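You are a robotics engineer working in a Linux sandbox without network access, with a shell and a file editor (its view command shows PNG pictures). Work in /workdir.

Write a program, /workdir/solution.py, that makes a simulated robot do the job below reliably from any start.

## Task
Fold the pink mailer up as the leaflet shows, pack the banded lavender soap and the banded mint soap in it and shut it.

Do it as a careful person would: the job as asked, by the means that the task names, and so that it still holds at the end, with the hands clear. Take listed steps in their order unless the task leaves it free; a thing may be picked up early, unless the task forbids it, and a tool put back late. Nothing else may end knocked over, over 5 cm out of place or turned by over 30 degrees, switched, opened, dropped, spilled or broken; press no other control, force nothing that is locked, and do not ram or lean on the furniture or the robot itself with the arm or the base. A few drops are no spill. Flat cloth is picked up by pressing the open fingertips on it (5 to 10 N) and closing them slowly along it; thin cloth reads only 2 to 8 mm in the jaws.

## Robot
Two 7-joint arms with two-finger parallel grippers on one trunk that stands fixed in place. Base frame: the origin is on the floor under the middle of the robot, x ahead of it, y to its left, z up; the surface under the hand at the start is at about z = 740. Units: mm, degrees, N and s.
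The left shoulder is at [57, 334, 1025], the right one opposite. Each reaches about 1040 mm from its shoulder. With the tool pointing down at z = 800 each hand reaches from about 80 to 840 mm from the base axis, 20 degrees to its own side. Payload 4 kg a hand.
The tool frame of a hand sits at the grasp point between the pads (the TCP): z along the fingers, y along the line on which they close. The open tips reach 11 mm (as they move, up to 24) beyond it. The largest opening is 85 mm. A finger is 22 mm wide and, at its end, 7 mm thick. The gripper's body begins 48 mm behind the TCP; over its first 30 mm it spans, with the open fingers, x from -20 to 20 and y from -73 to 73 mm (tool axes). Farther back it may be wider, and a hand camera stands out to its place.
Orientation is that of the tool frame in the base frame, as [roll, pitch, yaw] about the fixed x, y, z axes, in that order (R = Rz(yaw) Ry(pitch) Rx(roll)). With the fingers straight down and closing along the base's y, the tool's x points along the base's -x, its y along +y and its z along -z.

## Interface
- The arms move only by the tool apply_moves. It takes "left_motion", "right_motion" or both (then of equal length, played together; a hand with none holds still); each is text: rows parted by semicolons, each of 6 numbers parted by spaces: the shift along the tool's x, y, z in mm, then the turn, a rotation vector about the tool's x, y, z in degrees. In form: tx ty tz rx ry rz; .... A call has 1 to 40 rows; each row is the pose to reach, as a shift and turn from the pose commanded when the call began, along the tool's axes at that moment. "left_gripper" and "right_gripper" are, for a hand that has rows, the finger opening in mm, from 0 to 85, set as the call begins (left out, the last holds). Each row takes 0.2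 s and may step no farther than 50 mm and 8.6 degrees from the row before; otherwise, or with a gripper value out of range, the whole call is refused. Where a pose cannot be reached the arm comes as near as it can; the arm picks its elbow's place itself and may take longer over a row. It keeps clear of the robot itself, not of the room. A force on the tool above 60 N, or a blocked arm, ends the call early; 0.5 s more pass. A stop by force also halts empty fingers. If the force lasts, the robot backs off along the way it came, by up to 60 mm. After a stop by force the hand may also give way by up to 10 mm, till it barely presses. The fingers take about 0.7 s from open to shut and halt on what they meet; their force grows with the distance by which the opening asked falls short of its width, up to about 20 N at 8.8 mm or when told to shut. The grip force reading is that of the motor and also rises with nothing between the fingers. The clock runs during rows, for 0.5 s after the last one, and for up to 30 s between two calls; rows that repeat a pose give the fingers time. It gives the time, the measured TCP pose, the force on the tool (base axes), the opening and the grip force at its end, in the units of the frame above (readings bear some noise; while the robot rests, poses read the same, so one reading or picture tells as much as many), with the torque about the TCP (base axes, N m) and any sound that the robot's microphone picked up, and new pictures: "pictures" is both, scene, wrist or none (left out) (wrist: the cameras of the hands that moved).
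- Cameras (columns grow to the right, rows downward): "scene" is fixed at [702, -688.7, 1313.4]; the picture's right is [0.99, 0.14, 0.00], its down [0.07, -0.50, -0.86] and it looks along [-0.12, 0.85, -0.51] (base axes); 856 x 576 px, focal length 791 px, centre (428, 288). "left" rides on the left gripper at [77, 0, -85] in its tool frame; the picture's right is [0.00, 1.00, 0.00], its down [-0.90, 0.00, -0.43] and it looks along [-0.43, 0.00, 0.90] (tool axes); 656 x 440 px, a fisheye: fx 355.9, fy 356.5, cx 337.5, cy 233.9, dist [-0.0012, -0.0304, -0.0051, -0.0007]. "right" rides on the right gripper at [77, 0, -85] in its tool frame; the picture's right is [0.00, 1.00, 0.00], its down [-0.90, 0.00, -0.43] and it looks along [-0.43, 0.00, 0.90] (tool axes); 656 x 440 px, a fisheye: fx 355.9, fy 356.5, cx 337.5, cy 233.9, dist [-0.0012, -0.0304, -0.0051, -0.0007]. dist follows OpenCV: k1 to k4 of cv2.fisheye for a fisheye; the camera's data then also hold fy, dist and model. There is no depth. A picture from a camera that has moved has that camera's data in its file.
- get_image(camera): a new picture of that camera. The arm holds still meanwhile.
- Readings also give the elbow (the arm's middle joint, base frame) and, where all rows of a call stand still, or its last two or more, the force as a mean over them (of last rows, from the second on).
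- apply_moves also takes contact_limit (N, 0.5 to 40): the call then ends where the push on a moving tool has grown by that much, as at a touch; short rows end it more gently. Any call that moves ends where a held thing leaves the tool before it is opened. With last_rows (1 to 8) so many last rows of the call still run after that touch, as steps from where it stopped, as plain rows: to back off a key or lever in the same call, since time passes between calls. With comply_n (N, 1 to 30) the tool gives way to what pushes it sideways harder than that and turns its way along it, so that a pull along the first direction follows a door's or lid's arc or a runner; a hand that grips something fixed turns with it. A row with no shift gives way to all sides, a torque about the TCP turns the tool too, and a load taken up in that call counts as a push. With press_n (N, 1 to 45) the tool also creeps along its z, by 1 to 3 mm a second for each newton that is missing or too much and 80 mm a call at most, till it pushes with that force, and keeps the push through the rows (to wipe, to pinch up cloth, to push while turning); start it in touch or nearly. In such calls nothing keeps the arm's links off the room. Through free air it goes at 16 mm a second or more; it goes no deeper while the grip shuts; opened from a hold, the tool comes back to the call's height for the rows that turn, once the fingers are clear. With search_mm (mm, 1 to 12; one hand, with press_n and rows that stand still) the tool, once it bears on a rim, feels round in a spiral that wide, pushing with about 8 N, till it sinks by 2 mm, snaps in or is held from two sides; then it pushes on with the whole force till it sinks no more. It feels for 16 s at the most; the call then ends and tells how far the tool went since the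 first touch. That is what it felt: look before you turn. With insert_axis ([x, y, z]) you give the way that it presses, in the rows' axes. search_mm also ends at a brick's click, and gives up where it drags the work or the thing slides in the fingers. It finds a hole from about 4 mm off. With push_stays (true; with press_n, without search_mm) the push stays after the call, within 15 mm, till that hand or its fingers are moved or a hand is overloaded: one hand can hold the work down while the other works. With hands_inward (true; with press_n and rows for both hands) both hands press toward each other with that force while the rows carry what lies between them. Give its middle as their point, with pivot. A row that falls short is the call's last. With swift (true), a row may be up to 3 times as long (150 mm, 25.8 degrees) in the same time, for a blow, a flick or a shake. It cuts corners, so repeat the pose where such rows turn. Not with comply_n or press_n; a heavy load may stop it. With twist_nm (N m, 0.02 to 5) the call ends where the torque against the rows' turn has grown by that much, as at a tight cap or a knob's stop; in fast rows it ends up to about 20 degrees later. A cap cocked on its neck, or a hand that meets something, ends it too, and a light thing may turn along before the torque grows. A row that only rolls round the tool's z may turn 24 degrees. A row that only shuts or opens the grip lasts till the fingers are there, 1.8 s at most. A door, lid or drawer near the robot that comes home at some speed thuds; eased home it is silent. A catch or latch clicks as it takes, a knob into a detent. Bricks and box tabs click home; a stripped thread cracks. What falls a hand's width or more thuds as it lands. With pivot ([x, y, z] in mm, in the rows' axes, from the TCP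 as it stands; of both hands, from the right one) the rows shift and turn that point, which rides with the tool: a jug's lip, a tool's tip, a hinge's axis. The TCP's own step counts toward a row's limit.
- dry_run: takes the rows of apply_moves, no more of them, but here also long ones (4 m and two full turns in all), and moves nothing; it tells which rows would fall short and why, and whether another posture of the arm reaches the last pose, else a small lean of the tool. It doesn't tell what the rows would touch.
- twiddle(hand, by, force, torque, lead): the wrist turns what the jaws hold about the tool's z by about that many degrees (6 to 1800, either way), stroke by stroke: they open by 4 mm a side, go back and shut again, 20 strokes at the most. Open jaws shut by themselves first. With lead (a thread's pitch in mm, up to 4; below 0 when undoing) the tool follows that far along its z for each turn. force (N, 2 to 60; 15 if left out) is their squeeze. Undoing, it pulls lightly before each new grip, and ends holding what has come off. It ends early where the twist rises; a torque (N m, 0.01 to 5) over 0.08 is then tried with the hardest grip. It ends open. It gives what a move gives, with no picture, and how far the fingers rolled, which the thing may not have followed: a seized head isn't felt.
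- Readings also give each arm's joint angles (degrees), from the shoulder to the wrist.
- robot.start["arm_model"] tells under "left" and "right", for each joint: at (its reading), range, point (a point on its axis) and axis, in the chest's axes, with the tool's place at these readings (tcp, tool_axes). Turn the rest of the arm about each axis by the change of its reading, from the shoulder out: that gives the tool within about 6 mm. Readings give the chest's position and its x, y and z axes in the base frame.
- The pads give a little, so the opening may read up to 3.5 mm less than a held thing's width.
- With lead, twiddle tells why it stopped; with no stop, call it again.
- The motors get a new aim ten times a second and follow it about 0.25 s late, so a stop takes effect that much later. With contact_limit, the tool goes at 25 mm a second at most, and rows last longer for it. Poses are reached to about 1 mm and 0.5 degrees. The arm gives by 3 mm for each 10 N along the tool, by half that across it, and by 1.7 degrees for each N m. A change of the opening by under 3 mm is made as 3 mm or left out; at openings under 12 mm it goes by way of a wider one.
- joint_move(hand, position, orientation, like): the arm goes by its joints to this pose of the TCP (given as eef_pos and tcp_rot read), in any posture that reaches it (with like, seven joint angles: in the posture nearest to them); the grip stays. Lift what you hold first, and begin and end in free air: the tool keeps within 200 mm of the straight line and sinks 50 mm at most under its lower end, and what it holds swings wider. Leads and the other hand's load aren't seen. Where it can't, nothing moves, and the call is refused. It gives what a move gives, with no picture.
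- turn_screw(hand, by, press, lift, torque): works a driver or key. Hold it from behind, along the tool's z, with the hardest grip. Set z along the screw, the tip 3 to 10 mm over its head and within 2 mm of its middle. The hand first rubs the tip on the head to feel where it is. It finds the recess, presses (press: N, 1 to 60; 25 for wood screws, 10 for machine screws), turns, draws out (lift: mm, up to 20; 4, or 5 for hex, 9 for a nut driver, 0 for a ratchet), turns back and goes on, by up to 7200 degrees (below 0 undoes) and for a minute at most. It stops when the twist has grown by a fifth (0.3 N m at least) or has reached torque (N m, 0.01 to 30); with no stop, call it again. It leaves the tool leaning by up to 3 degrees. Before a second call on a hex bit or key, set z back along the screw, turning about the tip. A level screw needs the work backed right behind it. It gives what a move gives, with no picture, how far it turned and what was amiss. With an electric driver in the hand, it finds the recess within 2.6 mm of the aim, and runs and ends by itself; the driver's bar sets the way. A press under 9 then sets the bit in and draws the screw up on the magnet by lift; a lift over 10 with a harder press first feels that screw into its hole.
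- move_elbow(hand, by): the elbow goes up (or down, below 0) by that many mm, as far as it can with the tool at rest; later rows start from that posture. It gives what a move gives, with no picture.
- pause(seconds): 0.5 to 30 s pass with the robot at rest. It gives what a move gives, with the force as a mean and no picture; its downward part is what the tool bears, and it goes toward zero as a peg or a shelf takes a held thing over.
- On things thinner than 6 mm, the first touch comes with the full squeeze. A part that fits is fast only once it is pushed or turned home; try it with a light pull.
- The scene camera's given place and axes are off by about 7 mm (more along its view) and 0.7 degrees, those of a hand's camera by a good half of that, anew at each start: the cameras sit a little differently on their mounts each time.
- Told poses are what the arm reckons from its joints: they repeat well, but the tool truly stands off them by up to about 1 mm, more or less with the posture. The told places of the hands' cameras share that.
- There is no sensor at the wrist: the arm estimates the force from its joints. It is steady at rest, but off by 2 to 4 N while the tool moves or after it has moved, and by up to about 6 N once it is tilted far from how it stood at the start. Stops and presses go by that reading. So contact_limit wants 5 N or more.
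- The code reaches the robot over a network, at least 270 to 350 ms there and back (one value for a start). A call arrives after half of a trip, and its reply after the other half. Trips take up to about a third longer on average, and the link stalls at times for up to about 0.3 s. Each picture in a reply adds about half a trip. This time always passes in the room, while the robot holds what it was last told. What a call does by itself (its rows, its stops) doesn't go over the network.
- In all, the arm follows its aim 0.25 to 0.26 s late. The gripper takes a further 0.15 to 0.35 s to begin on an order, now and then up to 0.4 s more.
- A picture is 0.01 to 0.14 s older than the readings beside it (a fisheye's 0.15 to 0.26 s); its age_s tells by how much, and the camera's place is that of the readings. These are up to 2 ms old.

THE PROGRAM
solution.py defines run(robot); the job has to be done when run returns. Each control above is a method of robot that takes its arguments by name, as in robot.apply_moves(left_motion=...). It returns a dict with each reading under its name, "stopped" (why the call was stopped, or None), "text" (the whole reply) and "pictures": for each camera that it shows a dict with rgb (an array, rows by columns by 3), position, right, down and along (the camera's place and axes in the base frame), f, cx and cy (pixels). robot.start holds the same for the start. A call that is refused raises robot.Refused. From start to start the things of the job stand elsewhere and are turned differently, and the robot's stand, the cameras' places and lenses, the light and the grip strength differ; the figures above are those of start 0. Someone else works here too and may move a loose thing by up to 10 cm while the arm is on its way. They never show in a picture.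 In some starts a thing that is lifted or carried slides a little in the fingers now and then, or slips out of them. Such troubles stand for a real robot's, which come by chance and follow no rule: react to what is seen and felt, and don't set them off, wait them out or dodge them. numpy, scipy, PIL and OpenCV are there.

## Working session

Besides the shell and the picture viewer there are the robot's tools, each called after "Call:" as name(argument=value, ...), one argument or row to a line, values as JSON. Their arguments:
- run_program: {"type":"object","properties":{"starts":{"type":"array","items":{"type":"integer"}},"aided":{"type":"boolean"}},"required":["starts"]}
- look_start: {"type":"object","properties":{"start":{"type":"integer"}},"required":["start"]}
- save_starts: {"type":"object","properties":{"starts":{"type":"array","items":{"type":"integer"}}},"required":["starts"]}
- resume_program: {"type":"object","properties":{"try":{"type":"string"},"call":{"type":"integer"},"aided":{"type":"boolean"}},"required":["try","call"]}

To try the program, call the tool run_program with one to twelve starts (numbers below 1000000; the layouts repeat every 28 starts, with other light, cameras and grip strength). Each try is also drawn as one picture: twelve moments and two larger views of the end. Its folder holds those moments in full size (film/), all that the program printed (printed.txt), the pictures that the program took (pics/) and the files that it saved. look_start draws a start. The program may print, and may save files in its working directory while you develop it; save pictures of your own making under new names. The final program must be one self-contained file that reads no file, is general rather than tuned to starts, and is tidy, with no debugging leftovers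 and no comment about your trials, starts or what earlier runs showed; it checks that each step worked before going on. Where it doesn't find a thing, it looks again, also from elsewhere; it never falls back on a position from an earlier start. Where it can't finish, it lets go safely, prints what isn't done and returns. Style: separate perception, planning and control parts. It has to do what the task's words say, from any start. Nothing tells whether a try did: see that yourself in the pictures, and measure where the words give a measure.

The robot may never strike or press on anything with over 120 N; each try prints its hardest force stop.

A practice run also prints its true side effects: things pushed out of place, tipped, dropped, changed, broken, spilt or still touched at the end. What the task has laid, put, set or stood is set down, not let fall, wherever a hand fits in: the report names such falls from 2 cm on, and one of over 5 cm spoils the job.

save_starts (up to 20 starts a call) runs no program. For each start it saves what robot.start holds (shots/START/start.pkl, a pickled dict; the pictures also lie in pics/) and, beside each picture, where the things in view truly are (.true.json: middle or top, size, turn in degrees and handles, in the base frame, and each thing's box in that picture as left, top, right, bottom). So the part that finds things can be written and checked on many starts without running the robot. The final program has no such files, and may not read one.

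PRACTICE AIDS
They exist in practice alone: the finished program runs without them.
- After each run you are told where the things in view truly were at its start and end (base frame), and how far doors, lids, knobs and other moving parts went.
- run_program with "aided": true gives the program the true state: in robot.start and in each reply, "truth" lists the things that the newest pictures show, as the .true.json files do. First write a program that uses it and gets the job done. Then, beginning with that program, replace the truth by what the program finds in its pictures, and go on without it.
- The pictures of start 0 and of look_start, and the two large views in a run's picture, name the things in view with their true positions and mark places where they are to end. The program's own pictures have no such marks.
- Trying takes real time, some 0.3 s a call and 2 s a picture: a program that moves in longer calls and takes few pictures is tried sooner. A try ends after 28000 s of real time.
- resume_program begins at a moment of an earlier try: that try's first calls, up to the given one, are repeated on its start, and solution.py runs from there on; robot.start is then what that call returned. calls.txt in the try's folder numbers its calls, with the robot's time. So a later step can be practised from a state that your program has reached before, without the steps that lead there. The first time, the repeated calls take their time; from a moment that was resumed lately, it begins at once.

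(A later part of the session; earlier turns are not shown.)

View /workdir/runs/082_start355/film.png

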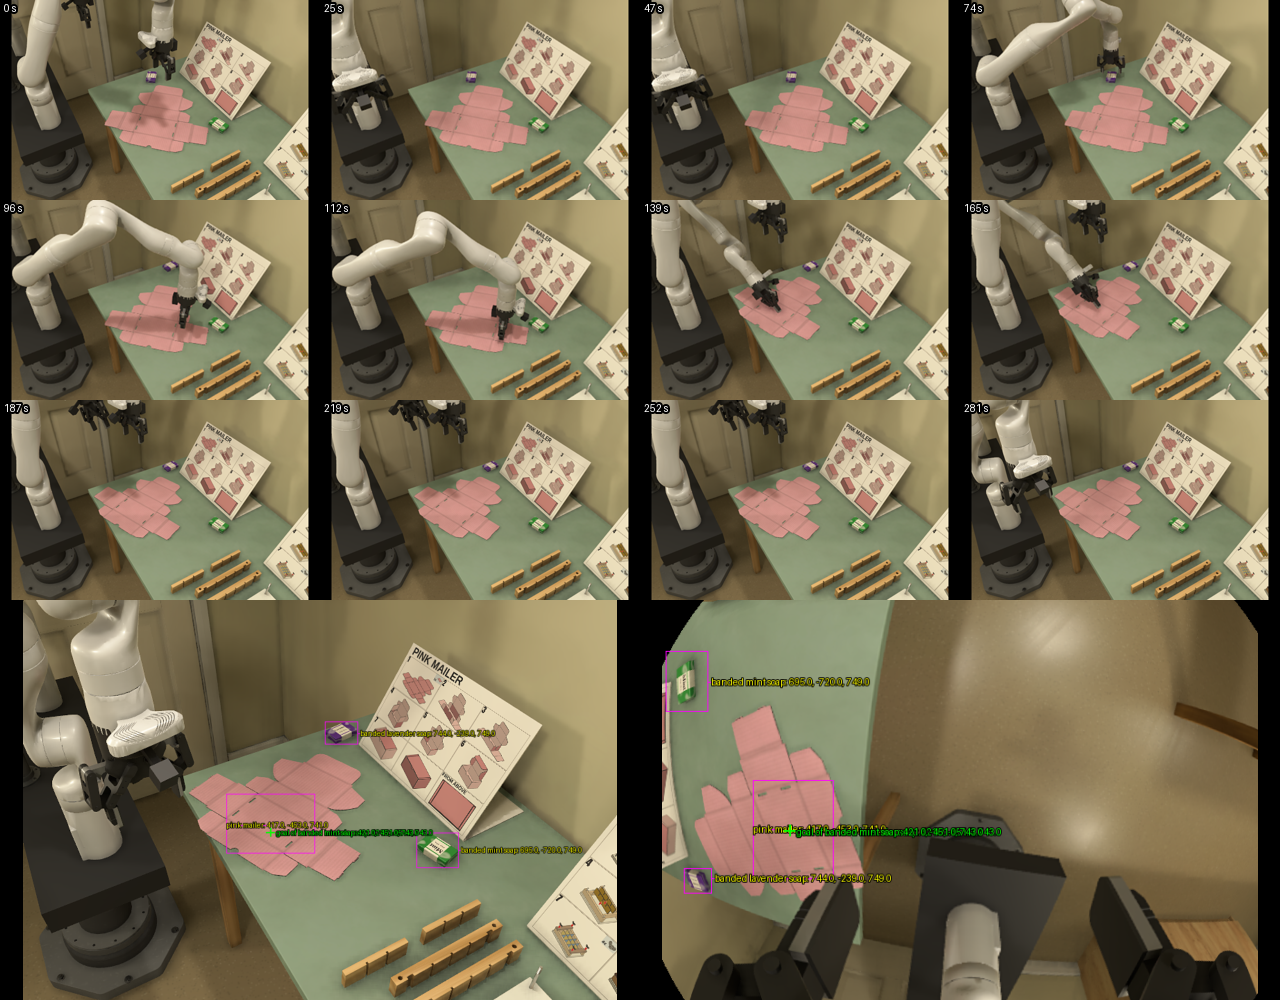

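```bash
cd /workdir && wc -l src/*.py && cat src/60_control.py
```

```text
   138 src/00_head.py
   101 src/05_card.py
    34 src/10_hand.py
   378 src/20_see.py
   109 src/30_arm.py
   356 src/40_strokes.py
   174 src/50_route.py
   124 src/55_steps.py
   235 src/57_sites.py
   133 src/60_control.py
   152 src/65_pilot.py
   219 src/70_job.py
  2153 total

# ========================================================================================= control


class Trouble(Exception):
    """A step didn't go as it should."""


class Hands:
    """Moves the hands through absolute poses and keeps the robot's last readings."""

    MOST_GIVE = 32  # an arm that is pushed much farther off its aim counts as blocked

    def __init__(self, robot):
        self.robot, self.reading = robot, robot.start
        self.commanded = {hand: self.measured(hand) for hand in HANDS}
        self.aim = dict(self.commanded)
        self.width = {hand: round(self.reading[hand + '_grip_width']) for hand in HANDS}
        self.clicks = 0

    def measured(self, hand):
        return pose(self.reading[hand + '_eef_pos'], rot('xyz', self.reading[hand + '_tcp_rot']))

    def joints(self, hand):
        return np.array(self.reading[hand + '_joint angles'])

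    def opening(self, hand):
        return self.reading[hand + '_grip_width']

    def force(self, hand):
        return np.array(self.reading[hand + '_force'])

    def give(self, hand):
        """How far the hand is pushed off its aim."""
        return self.measured(hand)[:3, 3] - self.aim[hand][:3, 3]

    def call(self, control, **arguments):
        try:
            self.reading = getattr(self.robot, control)(**arguments)
        except self.robot.Refused as refusal:
            raise Trouble(f'the robot refused a move: {refusal}') from refusal
        self.clicks += (self.reading.get('heard') or '').count('click')
        if self.reading['stopped']:
            self.commanded = {hand: self.measured(hand) for hand in HANDS}
        return self.reading['stopped']

    def move(self, hand, poses, width=None, settle=0, step=40, carrying=False):
        """Takes a hand through poses in the base frame, while the other keeps its place and its push."""
        rows = subdivide(self.aim[hand], poses, step, min(8, step)) + poses[-1:] * settle
        interruptions = 0
        while rows:
            rows = subdivide(self.commanded[hand], rows[:1], 45, 8) + rows[1:]
            batch, rows = rows[:40], rows[40:]
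            arguments = {hand + '_motion': self.rows_text(hand, batch)}
            if width not in (None, self.width[hand]):
                arguments[hand + '_gripper'] = self.width[hand] = width
            other = OTHER[hand]
            if self.commanded[other] is not self.aim[other]:
                arguments[other + '_motion'] = self.rows_text(other, [self.aim[other]] * len(batch))
            self.commanded.update({hand: batch[-1], other: self.aim[other]})
            stopped = self.call('apply_moves', **arguments)
            self.aim[hand] = self.commanded[hand]
            if 'out of reach' in self.reading['text']:
                self.aim[hand] = self.commanded[hand] = self.measured(hand)
                raise Trouble(f'the {hand} hand fell short of a pose')
            if stopped:
                interruptions += 1
                if carrying or 'left the tool' not in stopped or interruptions > 3:
                    self.aim = dict(self.commanded)
                    raise Trouble(stopped)
                rows = batch[int(stopped.split('row ')[1].split()[0]) - 1:] + rows

    def rows_text(self, hand, poses):
        changes = [inverse(self.commanded[hand]) @ p for p in poses]
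        return '; '.join(' '.join(f'{v:.3f}' for v in (*c[:3, 3], *to_rotvec(c[:3, :3]))) for c in changes)

    def play(self, hand, moves, frame, carrying=False):
        self.clicks = 0
        for move in moves:
            if 0 < move.clicks <= self.clicks:
                continue
            if move.feels:
                if self.lower(hand, frame @ move.poses[-1]) > 6:
                    raise Trouble(f'the {hand} hand met something on its way down')
                continue
            idle = self.force(hand)
            self.move(hand, [frame @ p for p in move.poses], move.width, move.settle, move.step, carrying)
            if move.holds and not move.holds[0] <= self.opening(hand) <= move.holds[1]:
                raise Trouble(f'the {hand} jaws stopped at {self.opening(hand):.0f} mm')
            if move.push:
                self.bear_down(hand, move.push, idle)
            if move.dwell:
                self.call('pause', seconds=move.dwell)

    def bear_down(self, hand, force, idle):
        """Shifts the aim till the hand pushes straight down with at least a force; idle is the reading in free air.

        How far the arm gives under a push, and to which side, depends much on its posture.
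        """
        for _ in range(5):
            felt, give = self.force(hand) - idle, self.give(hand)[2]
            if give < 3:
                raise Trouble(f'the {hand} hand found nothing to press on')
            deeper = np.clip((force - felt[2]) / np.clip(felt[2] / give, 1, 4), 0, max(0, self.MOST_GIVE - give))
            if abs(felt[:2]).max() < 3.5 and (felt[2] > 0.9 * force or deeper < 1.5):
                return
            sideways = felt[:2] / 3.5 * (1 + deeper / give)
            self.move(hand, [shifted(self.aim[hand], *sideways, -deeper)], settle=2, step=10)

    def lower(self, hand, goal):
        """Goes down to a pose, or till what the hand carries touches; gives the height that is left."""
        for _ in range(2):
            rows = self.rows_text(hand, subdivide(self.commanded[hand], [goal], 5, 8))
            self.commanded[hand] = goal
            stopped = self.call('apply_moves', contact_limit=8, **{hand + '_motion': rows})
            self.aim[hand] = self.commanded[hand]
            left = self.measured(hand)[2, 3] - goal[2, 3]
            if not stopped or left < 5:
                break
        return left

    def swing(self, hand, goal, joints):
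        """Goes by the joints, through free air, to a pose in a given posture."""
        self.aim[hand] = self.commanded[hand] = goal
        stopped = self.call('joint_move', hand=hand, position=goal[:3, 3].tolist(), like=joints.tolist(),
                            orientation=roll_pitch_yaw(goal[:3, :3]))
        if stopped:
            self.aim = dict(self.commanded)
            raise Trouble(stopped)

    def picture(self, camera):
        return self.robot.get_image(camera=camera)['pictures'][camera]
```

```bash
cd /workdir && cat src/57_sites.py && cat src/70_job.py
```

```text
class Sites:
    """Finds places on the table at which both arms can do some steps, and ways to slide the mailer there."""

    GOOD, FAIR = 14.0, 8.0
    GRID = np.stack(np.meshgrid(np.arange(340, 661, 20), np.arange(-600, 601, 30), np.arange(-140, -29, 10)), -1).reshape(-1, 3)
    BASE = np.array([(x * HALF_WIDTH, y * HALF_DEPTH, 0) for x in (-1, 1) for y in (-1, 1)])

    def __init__(self, planner):
        self.planner, self.room = planner, planner.room
        self.known = {}
        self.soap_cost = 2  # of a soap that has to be moved out of the way; grows when there is no room for it

    def support(self, points, places):
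        return self.room.lookup(self.room.to_edge, placed(places, points)).min(-1)

    def around(self, mailer, places):
        """Room between the mailer's panels and the things on the table."""
        points = placed(places, mailer.locate(EDGE_PANELS[::4], EDGE_POINTS[::4])) + (0, 0, TABLE_Z)
        return self.room.lookup(self.room.space, points).min(-1)

    def judge(self, way, places):
        """For each place, the score of a way to fold and the joints along its stroke."""
        (grasp, stroke), planner = way, self.planner
        frames, each = np.array([on_table(*place) for place in places])[:, None], np.arange(len(places))
        limits, others = np.inf, None
        if grasp:
            courses, scores = planner.work_scores(grasp.hand, frames @ grasp.path)
            balls = planner.arms[grasp.hand].balls(courses[:, :, -1])
            apart = np.linalg.norm(balls - planner.arms[stroke.hand].shoulder, axis=-1).mean(-1)
            best = (np.minimum(scores, self.GOOD) + apart / 30).argmax(1)
            limits, others = np.minimum(scores[each, best], self.support(grasp.feet, places)), balls[each, best, None, None]
        courses, scores = planner.work_scores(stroke.hand, frames @ stroke.path, others=others, hands_too=False)
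        return np.minimum(limits, scores.max(1)), courses[each, scores.argmax(1)]

    def way_scores(self, way, places, soaps):
        known = self.known.setdefault(way, {})
        new = [place for place in map(tuple, places) if place not in known]
        if new:
            known.update(zip(new, self.judge(way, new)[0]))
        return np.array([known[place] for place in map(tuple, places)]), soaps_met(soaps, spread_over(places, low_parts(way)))

    def passing(self, way, place):
        """The balls of the arm that folds, along its stroke."""
        return self.planner.arms[way[1].hand].balls(self.judge(way, [place])[1][0])

    def best_way(self, step, mailer, soaps, grasp):
        """The best way to do a step where the mailer is, keeping to the present grasp if there is little in it."""
        def merit(way):
            (score,), (met,) = self.way_scores(way, [mailer.place], soaps)
            return min(score, self.GOOD + 4) - 2 * self.soap_cost * met.sum() + 3 * (way[0] is grasp)

        return max(step.ways, key=merit)

    def slide(self, mailer, goal, soaps):
        """A way to the goal that keeps the mailer on the table and off the things on it, and the soaps that it meets."""
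        middle = mailer.locate(EDGE_PANELS, EDGE_POINTS).mean(0, keepdims=True)
        ends = placed([mailer.place, goal], middle)[:, 0, :2]
        turn = wrap(goal[2] - mailer.place[2])
        share = np.linspace(0, 1, 4 + int(max(abs(turn) / 8, np.linalg.norm(ends[1] - ends[0]) / 20)))
        bulges = [(0, 0)] + [(size * cos(a), size * sin(a)) for size in (40, 90) for a in range(0, 360, 45)]
        paths, costs = [], []
        for total in [turn] + [turn - 360 * np.sign(turn)] * int(abs(turn) > 120):
            for timing in (share, np.clip(2 * share - 1, 0, 1), np.clip(2 * share, 0, 1)):
                for bulge in bulges:
                    line = ends[0] + np.outer(share, ends[1] - ends[0]) + np.outer(sin(180 * share), bulge)
                    yaws = mailer.place[2] + total * timing
                    paths.append(np.c_[placed(np.c_[line, yaws], -middle)[:, 0, :2], yaws])
                    costs.append(np.linalg.norm(bulge) / 100 + 0.3 * (timing is not share) + abs(total) / 200)
        paths = np.array(paths)
        places, shape = paths.reshape(-1, 3), paths.shape[:2]
        around, under = self.around(mailer, places).reshape(shape), self.support(self.BASE, places).reshape(shape)
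        free = (around.min(1) >= min(30, around[0, 0])) & (under.min(1) >= min(0, under[0, 0] - 10))
        met = soaps_met(soaps, spread_over(places, lying_parts(mailer)), margin=4).reshape(*shape, -1)[:, 1:].any(1)
        best = np.where(free, np.array(costs) + 2 * self.soap_cost * met.sum(1), np.inf).argmin()
        return (paths[best], met[best]) if free[best] else (None, None)

    def step_scores(self, steps, places, soaps, floors):
        """The worst of the steps' scores for each place, and the soaps met; places are given up under their floors."""
        scores, met = np.full(len(places), self.GOOD), np.zeros((len(places), len(soaps)), bool)
        for step in steps:
            alive = np.flatnonzero(scores > floors)
            if not len(alive):
                break
            way_scores, way_met = map(np.array, zip(*(self.way_scores(way, places[alive], soaps) for way in step.ways)))
            best = (np.minimum(way_scores, self.GOOD) - self.soap_cost * way_met.sum(-1)).argmax(0), np.arange(len(alive))
            scores[alive] = np.minimum(scores[alive], way_scores[best])
            met[alive] |= way_met[best]
        return scores, met

    def choose(self, mailer, steps, soaps, least):
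        """The way to the best place for some steps, which is a single place if it is best to stay, or None."""
        places = np.vstack([mailer.place, self.GRID[self.support(self.BASE, self.GRID) > -10]])
        change = places - mailer.place
        costs = 2.5 + np.linalg.norm(change[:, :2], axis=1) / 100 + abs(wrap(change[:, 2])) / 60
        around = self.around(mailer, places) - 20
        costs[0], around[0] = 0, np.inf
        limits = np.minimum(self.GOOD, np.minimum(self.support(self.BASE, places) / 2 + 6, around))
        order = np.array([i for i in np.argsort(costs - limits) if limits[i] > least], int)
        best, best_merit = None, -np.inf
        for batch in np.split(order, np.arange(60, len(order), 60)):
            batch = batch[limits[batch] - costs[batch] > best_merit]
            scores, met = self.step_scores(steps, places[batch], soaps, np.maximum(least, best_merit + costs[batch]))
            merits = np.minimum(scores, limits[batch]) - costs[batch] - self.soap_cost * met.sum(1)
            merits[scores <= least] = -np.inf
            for i in np.argsort(-merits):
                if merits[i] <= best_merit:
                    break
                path, swept = self.slide(mailer, places[batch[i]], soaps) if batch[i] else (places[:1], met[i])
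                merit = -np.inf if path is None else merits[i] - self.soap_cost * (swept & ~met[i]).sum()
                if merit > best_merit:
                    best, best_merit = path, merit
        return best

    def next_place(self, mailer, steps, soaps, enough):
        """Stays if the first few steps score enough here; else gives the way to where as many as possible can be done."""
        here, together = mailer.place[None], steps[0].together
        score = self.step_scores(steps[:together], here, soaps, -np.inf)[0][0]
        faces_robot = abs(wrap(mailer.place[2] + 90)) < 75
        if faces_robot and min(score, self.support(self.BASE, here)[0] / 2 + 8) > enough:
            return here
        for count, least in [(n, self.FAIR) for n in range(len(steps), together - 1, -1)] + [(together, 4), (together, 0)]:
            path = self.choose(mailer, steps[:count], soaps, least)
            if path is not None:
                return path if distance_between(path[-1], mailer.place) > 15 else here
        return here

    def grasp_to_slide(self, grasps, path):
        """The grasp that takes the mailer farthest along a way, and that part of the way."""
        for share in (1, 0.7, 0.4):
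            part = path[:max(2, round(share * len(path)))]
            frames = np.array([on_table(*place) for place in part])

            def merit(grasp):
                poses = np.concatenate([frames[0] @ grasp.path, frames @ grasp.grip, frames[-1] @ grasp.path[::-1]])
                return min(self.planner.work_scores(grasp.hand, poses[None])[1].max(), self.support(grasp.feet, part).min())

            merits = np.minimum([merit(grasp) for grasp in grasps], self.GOOD + 6) - np.arange(len(grasps)) / len(grasps)
            if merits.max() > 8:
                break
        return grasps[merits.argmax()], part

    def soap_score(self, hand, poses, mailer):
        path = key_poses([raised(poses[0], 20)] + poses)
        return min(self.GOOD, self.planner.work_scores(hand, path[None], box=keep_out(mailer))[1].max())

    def pick(self, soap, grips, mailer, halves=()):
        """The best hand, grip and frame to take a soap by, with its score and, of some halves of the box, the one to lay it in."""
        choices = []
        for hand in HANDS:
            for rank, grip in enumerate(grips):
                laid = {half: grip.in_box(half, mailer.frame) for half in halves}
                limits = {half: self.planner.work_scores(hand, np.array([[raised(p, 200), raised(p, 100), p]]))[1].max()
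                          for half, p in laid.items()} or {None: self.GOOD}
                half = max(limits, key=lambda half: min(limits[half], self.GOOD) + (half != hand))
                for turn in (0, 180):
                    frame = grip.frame(soap, turn)
                    score = min(limits[half], self.soap_score(hand, [frame @ p for p in poses_of(grip.hover + grip.take)], mailer))
                    choices.append((score - rank * 0.8, Pick(hand, grip, turn, half, score)))
        return max(choices, key=lambda choice: choice[0])[1]

    def spot_aside(self, pick, soap, mailer, balls, other_soaps, next_grips):
        """A frame in which a soap can be set down out of the way of some balls, and taken up again, or None."""
        shoulder = self.planner.arms[pick.hand].shoulder[:2]
        spots = np.stack(np.meshgrid(np.arange(200, 800, 20.0), np.arange(-1000, 1000, 20.0)), -1).reshape(-1, 2)
        reach = np.linalg.norm(spots - shoulder, axis=1)
        room = np.minimum(self.room.lookup(self.room.to_edge, spots) + 15, self.room.lookup(self.room.to_things, spots))
        spots, room, reach = (a[(reach > 300) & (reach < 720) & (room > 50)] for a in (spots, room, reach))
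        balls = np.vstack([balls] + [(x, y, 0, 55) for x, y, _ in other_soaps])
        gaps = np.array([(np.linalg.norm(balls[:, :2] - spot, axis=1) - balls[:, 3]).min() for spot in spots])
        costs = (np.linalg.norm(spots - soap[:2], axis=1) / 4 + np.maximum(reach, 620) / 2
                 - np.minimum(gaps, 130) - 2 * np.minimum(room, 80))
        poses = poses_of(pick.grip.hover + pick.grip.take)
        for least in (self.FAIR, 3):
            for i in [i for i in np.argsort(costs) if gaps[i] > 55][:60]:
                for turn in (0, 45, -45):
                    frame = on_table(*spots[i], bearing(spots[i] - shoulder) - 90 + turn)
                    if (self.soap_score(pick.hand, [frame @ p for p in poses], mailer) > least
                            and self.pick(pick.grip.soap_place(frame), next_grips, mailer).score > least + 3):
                        return frame
        self.soap_cost += 6
        return None


@dataclass
class Pick:
    hand: str
    grip: SoapGrip
    turn: float
    half: str
    score: float
    name: str = None


def first_stage(path):
    """As much of a way as the flat blank follows pressed fingertips, which creep on it, before it needs a new look."""
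    change = path - path[0]
    near = (np.linalg.norm(change[:, :2], axis=1) < 190) & (abs(change[:, 2]) < 62)
    return path[:max(2, np.argmin(np.r_[near, False]))]


def with_wobble(path, point):
    """Adds small circles where a way mostly turns about the pressed point: only a sliding blank turns along."""
    travel = np.linalg.norm(np.diff(placed(path, point[None])[:, 0], axis=0), axis=1)
    result = [path[0]]
    for first, last, length in zip(path, path[1:], travel):
        radius = 5 * (length < 1.5 * abs(last[2] - first[2]))
        for share in np.linspace(0, 1, 6)[1:] if radius else [1]:
            result.append(first + (last - first) * share + radius * np.array([cos(360 * share) - 1, sin(360 * share), 0]))
    return np.array(result)


def low_parts(way):
    return np.vstack([stroke.low for stroke in way if stroke])


def lying_parts(mailer):
    """Points (as balls) of the panels that are low enough to push a soap."""
    points = mailer.locate(EDGE_PANELS[::2], EDGE_POINTS[::2])
    return np.pad(points[points[:, 2] < 25], ((0, 0), (0, 1)))


def spread_over(places, balls):
    """Balls of the mailer's frame for each of some places."""
    return np.dstack([placed(places, balls[:, :3]), np.tile(balls[:, 3], (len(places), 1))])


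def soaps_met(soaps, balls, margin=8):
    """For each set of balls, which of the soaps it comes near."""
    met = np.zeros((len(balls), len(soaps)), bool)
    half = np.array([SOAP[1], SOAP[0], 2 * SOAP[2]]) / 2
    for i, (x, y, yaw) in enumerate(soaps if balls.size else ()):
        met[:, i] = box_clearance(balls[..., :3], balls[..., 3], pose((x, y, 0), rot('z', yaw)), -half, half) < margin
    return met


# ========================================================================================= the job


class Job(Pilot):
    TRIES = 5

    def __init__(self, robot):
        super().__init__(robot)
        self.recipe, self.sites = Recipe(), None
        self.packed = {}   # where each packed soap lies in the box
        self.carried = None

    def tasks(self):
        walls, lid = self.recipe.walls, self.recipe.lid
        yield 'finding the things', self.begin
        for i, step in enumerate(walls):
            yield f'folding the {step.crease}', partial(self.fold, walls[i:] + lid)
        for name in SOAPS:
            yield f'packing the {name} soap', partial(self.pack, name)
        for i, step in enumerate(lid):
            yield f'folding the {step.crease}', partial(self.fold, lid[i:])
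        yield 'taking the hands away', self.stand_back

    def run(self):
        tasks = list(self.tasks())
        for done, (name, task) in enumerate(tasks):
            if not self.persist(name, task):
                self.persist('taking the hands away', self.stand_back)
                print('Not done:', ', '.join(dict.fromkeys(name for name, _ in tasks[done:-1])))
                return
        print('The mailer is folded, packed and shut.')

    def persist(self, name, task):
        for attempt in range(self.TRIES):
            try:
                if attempt:
                    self.put_down_safely()
                    self.come_free()
                task(again=attempt > 0)
                return True
            except Trouble as trouble:
                print(f'Trouble in {name}: {trouble}')
        return False

    def begin(self, again):
        self.survey()
        self.sites = Sites(self.planner)
        for name in set(SOAPS) - set(self.soaps):
            self.search_soap(name)

    def stand_back(self, again):
        self.put_down_safely()
        self.release()
        for hand in HANDS:
            self.rest(hand)

    # ------------------------------------------------------------------------------------- folding

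    def fold(self, ahead, again):
        """Does the first of the steps that lie ahead."""
        step = ahead[0]
        if again:
            self.look(step.ways[0][1].hand, step)
            if step.is_done(self.mailer):
                return
            ahead = [step.second_try(self.mailer)] + ahead[1:]
        for _ in range(4):
            self.find_room(ahead, choosy=again)
            place = self.mailer.place
            grasp, stroke = way = self.sites.best_way(ahead[0], self.mailer, list(self.soaps.values()), self.grasp)
            self.clear_away(spread_over([place], low_parts(way)))
            if grasp is None or grasp is not self.grasp or distance_between(self.grasp_place, place) > 4:
                if grasp:
                    self.take(grasp, passing=self.sites.passing(way, place))
                else:
                    self.release()
                self.look(stroke.hand)
            if distance_between(self.mailer.place, place) <= (4 if grasp else 15):
                break
        else:
            raise Trouble("the mailer doesn't stay where it is")
        self.perform(stroke)
        self.mailer = step.result(self.mailer)
        self.look(stroke.hand, step)
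        if not step.is_done(self.mailer):
            raise Trouble(f'it stands at {self.mailer[step.crease]:.0f} degrees')

    def find_room(self, steps, choosy=False):
        """Slides the mailer, if need be, to where the arms can do the next steps."""
        rocks = self.mailer.rocks
        can_pinch = self.mailer['front wall'] > 55 and not rocks
        at_first = 2 if rocks else 13 if choosy else 11 if can_pinch else 8
        for enough in [at_first] + [min(at_first, 7)] * (4 if can_pinch else 14):
            path = self.sites.next_place(self.mailer, steps, list(self.soaps.values()), enough)
            if len(path) == 1:
                return
            if can_pinch:
                grasp, path = self.sites.grasp_to_slide(self.recipe.pinches, path)
            else:
                presses = self.recipe.far_presses if rocks else self.recipe.presses
                grasp, path = self.sites.grasp_to_slide(presses, first_stage(path))
            swept = spread_over(path[1:], lying_parts(self.mailer))
            self.clear_away(np.hstack([swept.reshape(1, -1, 4), spread_over(path[:1], grasp.low)]), margin=4)
            self.take(grasp, [on_table(*place) @ grasp.grip for place in path] + list(on_table(*path[-1]) @ grasp.path[::-1]))
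            self.look(OTHER[grasp.hand])
            if distance_between(self.mailer.place, path[0]) < 10:
                self.rest(OTHER[grasp.hand], make_room=False)
                self.slide(grasp, path if can_pinch else with_wobble(path, grasp.grip[:3, 3]))
                self.look(OTHER[grasp.hand] if can_pinch else self.release())
        raise Trouble('no place was reached at which the arms have room')

    def slide(self, grasp, path):
        pressing = inverse(on_table(*self.grasp_place)) @ self.hands.aim[grasp.hand]
        try:
            self.hands.move(grasp.hand, [on_table(*place) @ pressing for place in path[1:]], step=16)
        finally:
            self.grasp_place = place_of(self.hands.aim[grasp.hand] @ inverse(pressing))
            self.mailer = self.mailer.at(self.grasp_place)

    # ------------------------------------------------------------------------------------- the soaps

    def clear_away(self, balls, margin=8):
        for name in list(self.soaps):
            if soaps_met([self.soaps[name]], balls, margin).any():
                self.release()
                self.set_aside(name, self.pick_up(name, self.recipe.fetching_grips), balls[0])

    def pack(self, name, again):
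        if again:
            self.look_into_box(HANDS[0])
        while name not in self.packed:
            self.find_room(self.recipe.lid)
            self.release()
            if again or name not in self.soaps:
                self.search_soap(name)
            halves = [half for half in SIDE if all(np.sign(x) != SIDE[half] for x, _ in self.packed.values())] or list(SIDE)
            if self.sites.pick(self.soaps[name], self.recipe.packing_grips, self.mailer, halves).score < 7:
                self.set_aside(name, self.pick_up(name, self.recipe.fetching_grips), np.zeros((0, 4)))
            pick = self.pick_up(name, self.recipe.packing_grips, halves)
            self.put_down(pick, pick.grip.in_box(pick.half, self.mailer.frame), pick.grip.size + 8)
            self.look_into_box(pick.hand)
            if name not in self.packed:
                raise Trouble("it doesn't show in the box")

    def look_into_box(self, hand):
        view = self.look(hand)
        for name in SOAPS:
            spot = soap_in_box(view, name, self.mailer)
            if spot is not None:
                self.packed[name] = spot
                self.soaps.pop(name, None)

    def pick_up(self, name, grips, halves=()):
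        """Goes down to a soap, looking at it again on the way, and takes it."""
        for _ in range(4):
            pick = self.sites.pick(self.soaps[name], grips, self.mailer, halves)
            if pick.score < 0:
                raise Trouble(f'the {name} soap is out of reach')
            hand, grip, pick.name = pick.hand, pick.grip, name
            self.travel(hand, [grip.frame(self.soaps[name], pick.turn) @ p for p in poses_of(grip.hover + grip.take)])
            if all(self.still_lies_there(pick, move) for move in grip.hover):
                frame = grip.frame(self.soaps[name], pick.turn)
                self.hands.play(hand, grip.take, frame)
                self.carried = pick
                self.hands.play(hand, grip.lift, frame, carrying=True)
                return pick
        raise Trouble(f"the {name} soap doesn't stay where it is")

    def still_lies_there(self, pick, move):
        """Makes a move toward a soap and brings its place up to date; tells whether that has hardly changed."""
        expected = self.soaps[pick.name]
        self.hands.play(pick.hand, [move], pick.grip.frame(expected, pick.turn))
        seen = locate_soap([self.view(pick.hand)], pick.name, self.planner.room, expected)
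        if seen is None:
            self.search_soap(pick.name)
            return False
        self.soaps[pick.name] = np.r_[seen[:2], expected[2] + wrap(seen[2] - expected[2], 180)]
        return distance_between(self.soaps[pick.name], expected) < 14

    def set_aside(self, name, pick, balls):
        """Sets the soap that a hand carries down within easy reach, clear of the mailer and of some balls."""
        balls = np.vstack([balls, spread_over([self.mailer.place], lying_parts(self.mailer))[0]])
        others = [place for other, place in self.soaps.items() if other != name]
        frame = self.sites.spot_aside(pick, self.soaps[name], self.mailer, balls, others, self.recipe.packing_grips)
        if frame is None:
            raise Trouble(f'there is no free spot for the {name} soap')
        self.put_down(pick, frame @ pick.grip.grip, min(85, pick.grip.size + 24))
        self.soaps[name] = pick.grip.soap_place(frame)

    def put_down(self, pick, laid, opening):
        hands, hand = self.hands, pick.hand
        self.travel(hand, [raised(laid, 85), laid], carrying=True)
        hands.move(hand, [raised(laid, 85)], carrying=True)
        self.check_grip()
        if hands.lower(hand, raised(laid, -2)) > SOAP[2] + 9:
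            hands.move(hand, [raised(laid, 85)], carrying=True)
            raise Trouble('the soap met something on its way down')
        self.check_grip()
        self.carried = None
        hands.move(hand, [hands.aim[hand]], opening, settle=3)
        hands.move(hand, [backed(hands.aim[hand], 100)], step=25)

    def check_grip(self):
        if self.hands.opening(self.carried.hand) < SOAP[2] - 5:
            self.carried = None
            raise Trouble('the soap slipped out')

    def put_down_safely(self):
        """After a trouble: a soap that is still in the jaws goes back to the table."""
        pick = self.carried
        if pick and self.hands.opening(pick.hand) > SOAP[2] - 5:
            self.set_aside(pick.name, pick, np.zeros((0, 4)))
        self.carried = None


def run(robot):
    Job(robot).run()
```

```bash
cd /workdir && cat runs/082_start355/printed.txt | cut -c1-260 | head -150
```

```text
[0 0s] finding the things: [ 455.1 -586.9  -44. ]  l [ 605. -273.  -33.] m [ 697. -717.   14.]
[18 46s] front wall: pick l r t0 s50 sc14 w50 G32r H[-2  2 12]>[-2  2 12]/7x0 L38l  slidePr [ 456. -587.  -44.]>[ 413. -404.  -77.] STOP[41] stopped in row 2 (right hand): the held thing left the tool; the comma L45r  G45l STOP[51] stopped in row 3 (left hand)
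Trouble in folding the front wall: stopped in row 3 (left hand): the arm was blocked (hand on something outside); the commanded pose is now the measured one
[53 143s] front wall: L58l FW=0  G58l STOP[64] stopped in row 3 (left hand): the arm was blocked (hand on something o H[-1  3 11]>[-1  0  1]/0x3
Trouble in folding the front wall: stopped in row 3 (left hand): the arm was blocked (hand on something outside); the commanded pose is now the measured one
[66 176s] front wall: L71l FW=0  G71l STOP[77] stopped in row 3 (left hand): the arm was blocked (hand on something o H[-3  5 11]>[-1  1  1]/0x3
Trouble in folding the front wall: stopped in row 3 (left hand): the arm was blocked (hand on something outside); the commanded pose is now the measured one
[79 208s] front wall: L84l FW=0  G84l STOP[89] stopped in row 3 (left hand): the arm was blocked (hand on something o H[-3  7 10]>[-2  3  2]/0x2
Trouble in folding the front wall: stopped in row 3 (left hand): the arm was blocked (hand on something outside); the commanded pose is now the measured one
[91 239s] front wall: L96l FW=0  G96l STOP[102] stopped in row 3 (left hand): the arm was blocked (hand on something o H[ 0  5 11]>[0 1 3]/0x3
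Trouble in folding the front wall: stopped in row 3 (left hand): the arm was blocked (hand on something outside); the commanded pose is now the measured one
[102 270s] taking the hands away:
Not done: folding the front wall, folding the back wall, folding the right back ear, folding the right front ear, folding the left back ear, folding the left front ear, folding the left outer wall, folding the right outer wall, packing the lavender soap, packi
calls 104 sim 280 real 275 {'apply_moves': [73, 203], 'joint_move': [10, 78]}
```

```bash
cd /workdir && cat src/00_head.py src/05_card.py src/10_hand.py src/30_arm.py
```

```text
"""Folds the pink mailer, packs the two banded soaps in it and shuts it.

Parts: geometry (frames, the card and the hand), perception (pictures to poses and angles),
planning (hand paths, arm postures, the place to work at), control (calls to the robot), the job.
Units are mm, degrees, N and s. The mailer's frame lies on the table under the middle of its base,
with x to the right and y toward the lid.
"""
from dataclasses import dataclass, field, replace
from functools import partial

import cv2
import numpy as np
from scipy import ndimage
from scipy.optimize import least_squares
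from scipy.spatial.transform import Rotation

# ======================================================================================== geometry

TABLE_Z = 740.0
HANDS = ('left', 'right')
SIDE = {'left': -1, 'right': 1}
OTHER = {'left': 'right', 'right': 'left'}
OUTWARD = {'left': 180, 'right': 0}
UPRIGHT = np.eye(3)


def sin(degrees):
    return np.sin(np.radians(degrees))


def cos(degrees):
    return np.cos(np.radians(degrees))


def wrap(degrees, period=360):
    return (degrees + period / 2) % period - period / 2


def bearing(vector):
    vector = np.asarray(vector)
    return np.degrees(np.arctan2(vector[..., 1], vector[..., 0]))


def rot(axis, degrees):
    return Rotation.from_euler(axis, degrees, degrees=True).as_matrix()


def from_rotvec(degrees):
    return Rotation.from_rotvec(degrees, degrees=True).as_matrix()


def to_rotvec(matrix):
    return Rotation.from_matrix(matrix).as_rotvec(degrees=True)


def roll_pitch_yaw(matrix):
    yaw = bearing(matrix[:, 0])
    rest = rot('z', -yaw) @ matrix
    return [float(angle) for angle in (bearing((rest[1, 1], -rest[1, 2])), bearing((rest[0, 0], -rest[2, 0])), yaw)]


def leaning(toward, degrees):
    """Rotation that tips the vertical toward a bearing."""
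    return from_rotvec(np.array([-sin(toward), cos(toward), 0]) * degrees)


def pose(position=(0, 0, 0), rotation=UPRIGHT):
    result = np.eye(4)
    result[:3, :3], result[:3, 3] = rotation, position
    return result


def on_table(x, y, yaw):
    return pose((x, y, TABLE_Z), rot('z', yaw))


def place_of(frame):
    return np.array([frame[0, 3], frame[1, 3], bearing(frame[:, 0])])


def distance_between(place, other):
    """How far a point 100 mm from the middle moves at most, from one place (x, y, yaw) to another."""
    return np.linalg.norm(place[:2] - other[:2]) + 100 * abs(sin(wrap(place[2] - other[2]) / 2)) * 2


def inverse(frame):
    return pose(-frame[:3, :3].T @ frame[:3, 3], frame[:3, :3].T)


def apply(frame, points):
    return np.asarray(points, float) @ frame[:3, :3].T + frame[:3, 3]


def placed(places, points):
    """Points of a thing's own frame for each of many places (x, y, yaw); heights stay as they are."""
    x, y, yaw = np.asarray(places, float).T[..., None]
    moved = [x + cos(yaw) * points[:, 0] - sin(yaw) * points[:, 1], y + sin(yaw) * points[:, 0] + cos(yaw) * points[:, 1]]
    return np.stack(moved + [points[:, 2] + 0 * x], -1)


def shifted(frame, x=0.0, y=0.0, z=0.0):
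    return pose((x, y, z)) @ frame


def raised(frame, height):
    return shifted(frame, z=height)


def backed(frame, distance):
    """The tool pose drawn back along its fingers."""
    return frame @ pose((0, 0, -distance))


def between(first, last, share):
    turn = to_rotvec(first[:3, :3].T @ last[:3, :3])
    return pose(first[:3, 3] * (1 - share) + last[:3, 3] * share, first[:3, :3] @ from_rotvec(turn * share))


def glide(first, last, turns):
    """Poses on the straight way between two, with the hand rolled the short way round plus some full turns."""
    *_, z, w = Rotation.from_matrix(first[:3, :3].T @ last[:3, :3]).as_quat()
    roll = wrap(2 * bearing((w, z)))
    tipped, roll = last @ pose(rotation=rot('z', -roll)), roll - 360 * turns * np.sign(roll)
    shares = np.linspace(0, 1, 2 + int(abs(roll) / 30))[1:]
    return [between(first, tipped, share) @ pose(rotation=rot('z', roll * share)) for share in shares]


def subdivide(first, poses, step, turn):
    """The poses that follow the first one, with more put in so that no step is too long."""
    result = []
    for last in poses:
        change = inverse(first) @ last
        parts = max(1, np.linalg.norm(change[:3, 3]) / step, np.linalg.norm(to_rotvec(change[:3, :3])) / turn)
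        parts = int(np.ceil(parts - 1e-6))
        result += [between(first, last, (i + 1) / parts) for i in range(parts)]
        first = last
    return result

CARD = 3.0           # thickness; the creases lie in its middle
HALF_DEPTH = 54.0    # from the middle of the base to the front and the back crease
HALF_WIDTH = 88.0    # and to the side creases
WALL = 65.0
LID = 104.5
RIM = 68.2           # top of a finished side wall
SOAP = (78.0, 50.0, 19.0)
SOAPS = ('lavender', 'mint')


def cut_pattern():
    """For each panel of the flat blank: the panel that it hangs on, a point and the axis of its crease, its outline."""
    def across(half):
        return half + [(-x, y) for x, y in half[::-1]]

    def lengthwise(half):
        return half + [(x, -y) for x, y in half[::-1]]

    panels = {
        'base': (None, (0, 54), (-1, 0), across([(88, -54), (88, 54)])),
        'front wall': ('base', (0, -54), (-1, 0), across([(4, -109), (9, -113), (10, -118.5), (85, -118.5), (85, -54)])),
        'back wall': ('base', (0, 54), (1, 0), across([(85, 54), (85, 119)])),
        'lid': ('back wall', (0, 119), (1, 0), across([(77, 119), (77, 223.5)])),
        'tuck flap': ('lid', (0, 223.5), (1, 0),
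                      across([(71.5, 223.5), (71.5, 262), (68.8, 272), (61.5, 279.3), (51.5, 282)]))}
    ear = [(85, 57.8), (131, 57.8), (135, 60), (135, 100), (110, 114.5), (85, 117)]
    for hand, side in SIDE.items():
        for name, parent, x, outline in (
                ('outer wall', 'base', 88, lengthwise([(88, -54.5), (153.2, -54.5)])),
                ('wall top', f'{hand} outer wall', 153.2, lengthwise([(153.2, -53), (160.1, -53)])),
                ('inner wall', f'{hand} wall top', 160.1,
                 lengthwise([(160.1, -51), (222, -48.5), (222, -38), (225, -36), (225, -20), (222, -18)])),
                ('front ear', 'front wall', 85, [(x, -y) for x, y in ear[::-1]]),
                ('back ear', 'back wall', 85, ear),
                ('wing', 'lid', 77, [(77, 121), (97, 127), (114, 137), (126, 151), (132, 167), (132, 198), (77, 217.5)])):
            panels[f'{hand} {name}'] = (parent, (x * side, 0), (0, -side), [(x * side, y) for x, y in outline[::side]])
    return panels


class Mailer:
    """The card as hinged panels: where its base lies (x, y, yaw) and the angle of each crease."""

    PATTERN = cut_pattern()
    NAMES = list(PATTERN)

    def __init__(self, place, angles=None):
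        self.place = np.array(place, float)
        self.angles = np.zeros(len(self.NAMES)) if angles is None else np.array(angles, float)

    def __getitem__(self, name):
        return self.angles[self.NAMES.index(name)]

    def bent(self, angles):
        return Mailer(self.place, [angles.get(name, now) for name, now in zip(self.NAMES, self.angles)])

    def at(self, place):
        return Mailer(place, self.angles)

    def spread(self):
        """By how much each angle may change unseen: hardly at a flat crease, more at a bent one."""
        return np.where(abs(self.angles) > 10, 4.0, np.arange(len(self.NAMES)) > 0) + 1e-3

    @property
    def rocks(self):
        """With its back wall half raised, the mailer rocks back onto its lid when it is let go."""
        return 10 < self['back wall'] < 60

    @property
    def frame(self):
        return on_table(*self.place)

    def panel_frames(self):
        """For each panel, what takes the middle of the flat card to the mailer's frame."""
        frames = {None: pose((0, 0, CARD / 2))}
        for (name, (parent, (x, y), (a, b), _)), c, s in zip(self.PATTERN.items(), cos(self.angles), sin(self.angles)):
            turn = np.array([[c + a * a * (1 - c), 0, b * s], [0, c + b * b * (1 - c), -a * s], [-b * s, a * s, c]])
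            frames[name] = frames[parent] @ pose((x, y, 0) - turn @ (x, y, 0), turn)
        return np.array([frames[name] for name in self.NAMES])

    def locate(self, panels, points, faces=0):
        """Points of the flat card in the mailer's frame; faces is 1 for the inside, -1 for the outside."""
        flat = np.c_[points, faces * np.full(len(points), CARD / 2), np.ones(len(points))]
        return np.einsum('nij,nj->ni', self.panel_frames()[panels], flat)[:, :3]


def trace_outlines(spacing=7):
    """Points along the outlines of all panels: the panel of each, its place on the flat card, the outward direction."""
    rows = []
    for index, (*_, outline) in enumerate(Mailer.PATTERN.values()):
        for first, last in zip(np.array(outline, float), np.roll(outline, -1, axis=0)):
            length = np.linalg.norm(last - first)
            count = max(1, round(length / spacing))
            outward = np.array([last[1] - first[1], first[0] - last[0]]) / length
            rows += [(index, *(first + (last - first) * (i + 0.5) / count), *outward) for i in range(count)]
    rows = np.array(rows)
    return rows[:, 0].astype(int), rows[:, 1:3], rows[:, 3:]


EDGE_PANELS, EDGE_POINTS, EDGE_NORMALS = trace_outlines()



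def fingertip_reach(width):
    """How far the fingertips stand beyond the TCP at an opening."""
    return np.sqrt(57.5 ** 2 - (width / 2 - 5.5) ** 2) - 33


def tool(point, camera, lean=UPRIGHT, width=0, offset=(0, 0, 0)):
    """Tool pose whose fingertips (their middle, plus an offset along the tool's axes) are at a point.

    The hand points down with its camera toward a bearing, and is then tipped by the lean.
    """
    tip = np.array(offset, float) + (0, 0, fingertip_reach(width))
    return pose(point, lean @ rot('z', camera) @ np.diag([1.0, -1, -1])) @ pose(-tip)


def finger_outline(width):
    """Points along the outer edges of both fingers, in the tool's frame."""
    back = np.arange(100.0)
    y = width / 2 + np.interp(back, [0, 37, 38, 48, 75, 88], [7.5, 7.5, 20, 31, 55 - width / 4, 64 - width / 2])
    x = np.interp(back, [37, 38, 70, 72], [11, 14, 14, 19])
    return np.vstack([np.c_[i * x, j * y, fingertip_reach(width) - back] for i in (1, -1) for j in (1, -1)])


def touching(hand_pose, point, normal, counts=None, width=0, outline=None):
    """The pose shifted along a panel's normal till the fingers just touch it; counts picks the points that can."""
    points = apply(hand_pose, finger_outline(width) if outline is None else outline)
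    if counts:
        points = points[counts(points)]
    return pose(normal * (CARD / 2 - ((points - point) @ normal).min())) @ hand_pose


def mirrored(hand_pose):
    return np.diag([-1, 1, 1, 1]) @ hand_pose @ np.diag([1, -1, 1, 1])


# ======================================================================================== planning

# Balls that cover the hand with its camera and plug: x, y, z in the tool's frame, and radius.
HAND_BALLS = np.array([(0, 22, -5, 28), (0, -22, -5, 28), (0, 35, -60, 32), (0, -35, -60, 32), (0, 0, -110, 42),
                       (0, 0, -160, 46), (82, 0, -100, 26), (56, 25, -154, 32), (56, -25, -154, 32),
                       (-44, 0, -106, 22), (0, 0, -210, 46)], float)
# Balls along the arm: between which two joints, how far along, and radius.
ARM_BALLS = ((5, 6, 0.5, 46), (5, 6, 0, 52), (3, 5, 0.8, 48), (3, 5, 0.6, 48), (3, 5, 0.4, 48), (3, 5, 0.2, 50),
             (3, 5, 0, 60), (1, 3, 0.8, 52), (1, 3, 0.6, 52), (1, 3, 0.4, 52))
RADII = np.r_[HAND_BALLS[:, 3], [ball[3] for ball in ARM_BALLS]]


class Arm:
    """Kinematics of one arm. Every method takes many postures at once."""

    LEVER = 300.0  # mm that count as much as one radian

    def __init__(self, start, hand):
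        model = start['arm_model'][hand]
        chest = pose(start['chest position'], np.array(start['chest axes']).T)
        self.reading = np.array(model['at'])
        low, high = np.array(model['range']).T
        # The elbow is kept bent, and the wrist is never turned over: it takes a wide swing to turn it back.
        self.low = np.maximum(low, (-180, -180, -180, 15, -150, -55, -180))
        self.high = np.minimum(high, (180, 180, 180, 180, 150, 180, 180))
        self.points = apply(chest, model['point'])
        self.axes = np.array(model['axis']) @ chest[:3, :3].T
        self.axes /= np.linalg.norm(self.axes, axis=1, keepdims=True)
        self.cross = np.cross(np.eye(3), self.axes[:, None])
        self.tool = chest @ pose(model['tcp'], from_rotvec(to_rotvec(np.array(model['tool_axes']).T)))
        straight, points, axes = self.forward(np.zeros((1, 7)))
        self.senses = np.sign(axes[0].sum(1))
        self.straight_tool = straight[0, :3, :3]
        self.shoulder = np.r_[points[0, 0, :2], points[0, 1, 2]]
        self.upper, self.fore, self.hand = np.diff(np.r_[points[0, [1, 3, 5], 2], straight[0, 2, 3]])

    def forward(self, joints):
        """Tool poses, joint points and joint axes."""
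        count = len(joints)
        change = np.radians(joints - self.reading)[..., None, None]
        turns = np.eye(3) + np.sin(change) * self.cross + (1 - np.cos(change)) * (self.cross @ self.cross)
        rotation, point = np.tile(np.eye(3), (count, 1, 1)), np.tile(self.points[0], (count, 1))
        points, axes = np.empty((count, 7, 3)), np.empty((count, 7, 3))
        links = np.diff(np.vstack([self.points, self.tool[:3, 3]]), axis=0)
        for i in range(7):
            points[:, i], axes[:, i] = point, rotation @ self.axes[i]
            rotation = rotation @ turns[:, i]
            point = point + rotation @ links[i]
        tool = np.tile(np.eye(4), (count, 1, 1))
        tool[:, :3, :3], tool[:, :3, 3] = rotation @ self.tool[:3, :3], point
        return tool, points, axes

    def solve(self, joints, goals, rounds, keep_elbow=False):
        """Least joint motion to the goals. Gives the joints and by how much they fall short."""
        for i in range(rounds + 1):
            tool, points, axes = self.forward(joints)
            turn = np.cross(tool[:, :3, :3], goals[..., :3, :3], axis=-2).sum(-1) / 2
            error = np.hstack([goals[..., :3, 3] - tool[:, :3, 3], turn * self.LEVER])
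            short = np.linalg.norm(error, axis=1)
            if i == rounds or short.max() < 0.5:
                return joints, short
            jacobian = np.concatenate([np.cross(axes, tool[:, None, :3, 3] - points), axes * self.LEVER], 2)
            if keep_elbow:
                jacobian[:, 2] = 0
            normal = jacobian.transpose(0, 2, 1) @ jacobian + 100 * np.eye(6)
            change = np.degrees(jacobian @ np.linalg.solve(normal, error[..., None]))[..., 0]
            joints = joints + change / np.maximum(1, np.abs(change).max(1, keepdims=True) / 30)

    def postures(self, goals, rolls):
        """For each goal, the postures with the given rolls of the upper arm."""
        goals, roll = np.repeat(goals, len(rolls), axis=0), np.tile(rolls, len(goals))
        wrist = goals[:, :3, 3] - self.hand * goals[:, :3, 2] - self.shoulder
        span = np.linalg.norm(wrist, axis=1)
        elbow = (span ** 2 - self.upper ** 2 - self.fore ** 2) / (2 * self.upper * self.fore)
        elbow = np.degrees(np.arccos(np.clip(elbow, -0.9, 0.98)))
        x, y, z = self.fore * sin(elbow) * cos(roll), self.fore * sin(elbow) * sin(roll), self.upper + self.fore * cos(elbow)
        lift = np.degrees(np.arccos(np.clip(wrist[:, 2] / np.hypot(x, z), -1, 1)) - np.arctan2(x, z))
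        swing = bearing(wrist) - np.degrees(np.arctan2(y, x * cos(lift) + z * sin(lift)))
        forearm = rot('ZYZ', np.c_[swing, lift, roll]) @ rot('y', elbow[:, None])
        rest = forearm.transpose(0, 2, 1) @ goals[:, :3, :3] @ self.straight_tool.T
        tilt = np.degrees(np.arccos(np.clip(rest[:, 2, 2], -1, 1)))
        bend = np.where((rest[:, :1, 2] < 0) & (tilt[:, None] < 40), -1, 1)
        joints = np.c_[swing, lift, roll, elbow, bearing(rest[:, :, 2] * bend), tilt * bend[:, 0],
                       bearing(rest[:, 2] * bend * (-1, 1, 1))]
        return wrap(self.solve(joints * self.senses, goals, 4, keep_elbow=True)[0])

    def follow(self, joints, path):
        """Joints along paths (one per posture), as the robot moves them, and the worst shortfall."""
        course, worst = [], 0
        for i in range(path.shape[1]):
            joints, short = self.solve(joints, path[:, i], 3)
            course.append(joints)
            worst = np.maximum(worst, short)
        return np.stack(course, 1), worst

    def margin(self, joints):
        """Degrees left to the nearest joint limit, or to the wrist's singular posture."""
        limits = np.minimum(joints - self.low, self.high - joints)
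        singular = np.hypot(joints[..., 5], 0.4 * wrap(joints[..., 4] - 90, 180))
        return np.minimum(limits.min(-1), singular - 4)

    def balls(self, joints):
        """Middles of the balls that cover hand and arm."""
        tool, points, _ = self.forward(joints.reshape(-1, 7))
        hand = HAND_BALLS[:, :3] @ tool[:, :3, :3].transpose(0, 2, 1) + tool[:, None, :3, 3]
        arm = np.stack([points[:, a] * (1 - t) + points[:, b] * t for a, b, t, _ in ARM_BALLS], 1)
        return np.concatenate([hand, arm], 1).reshape(*joints.shape[:-1], -1, 3)
```

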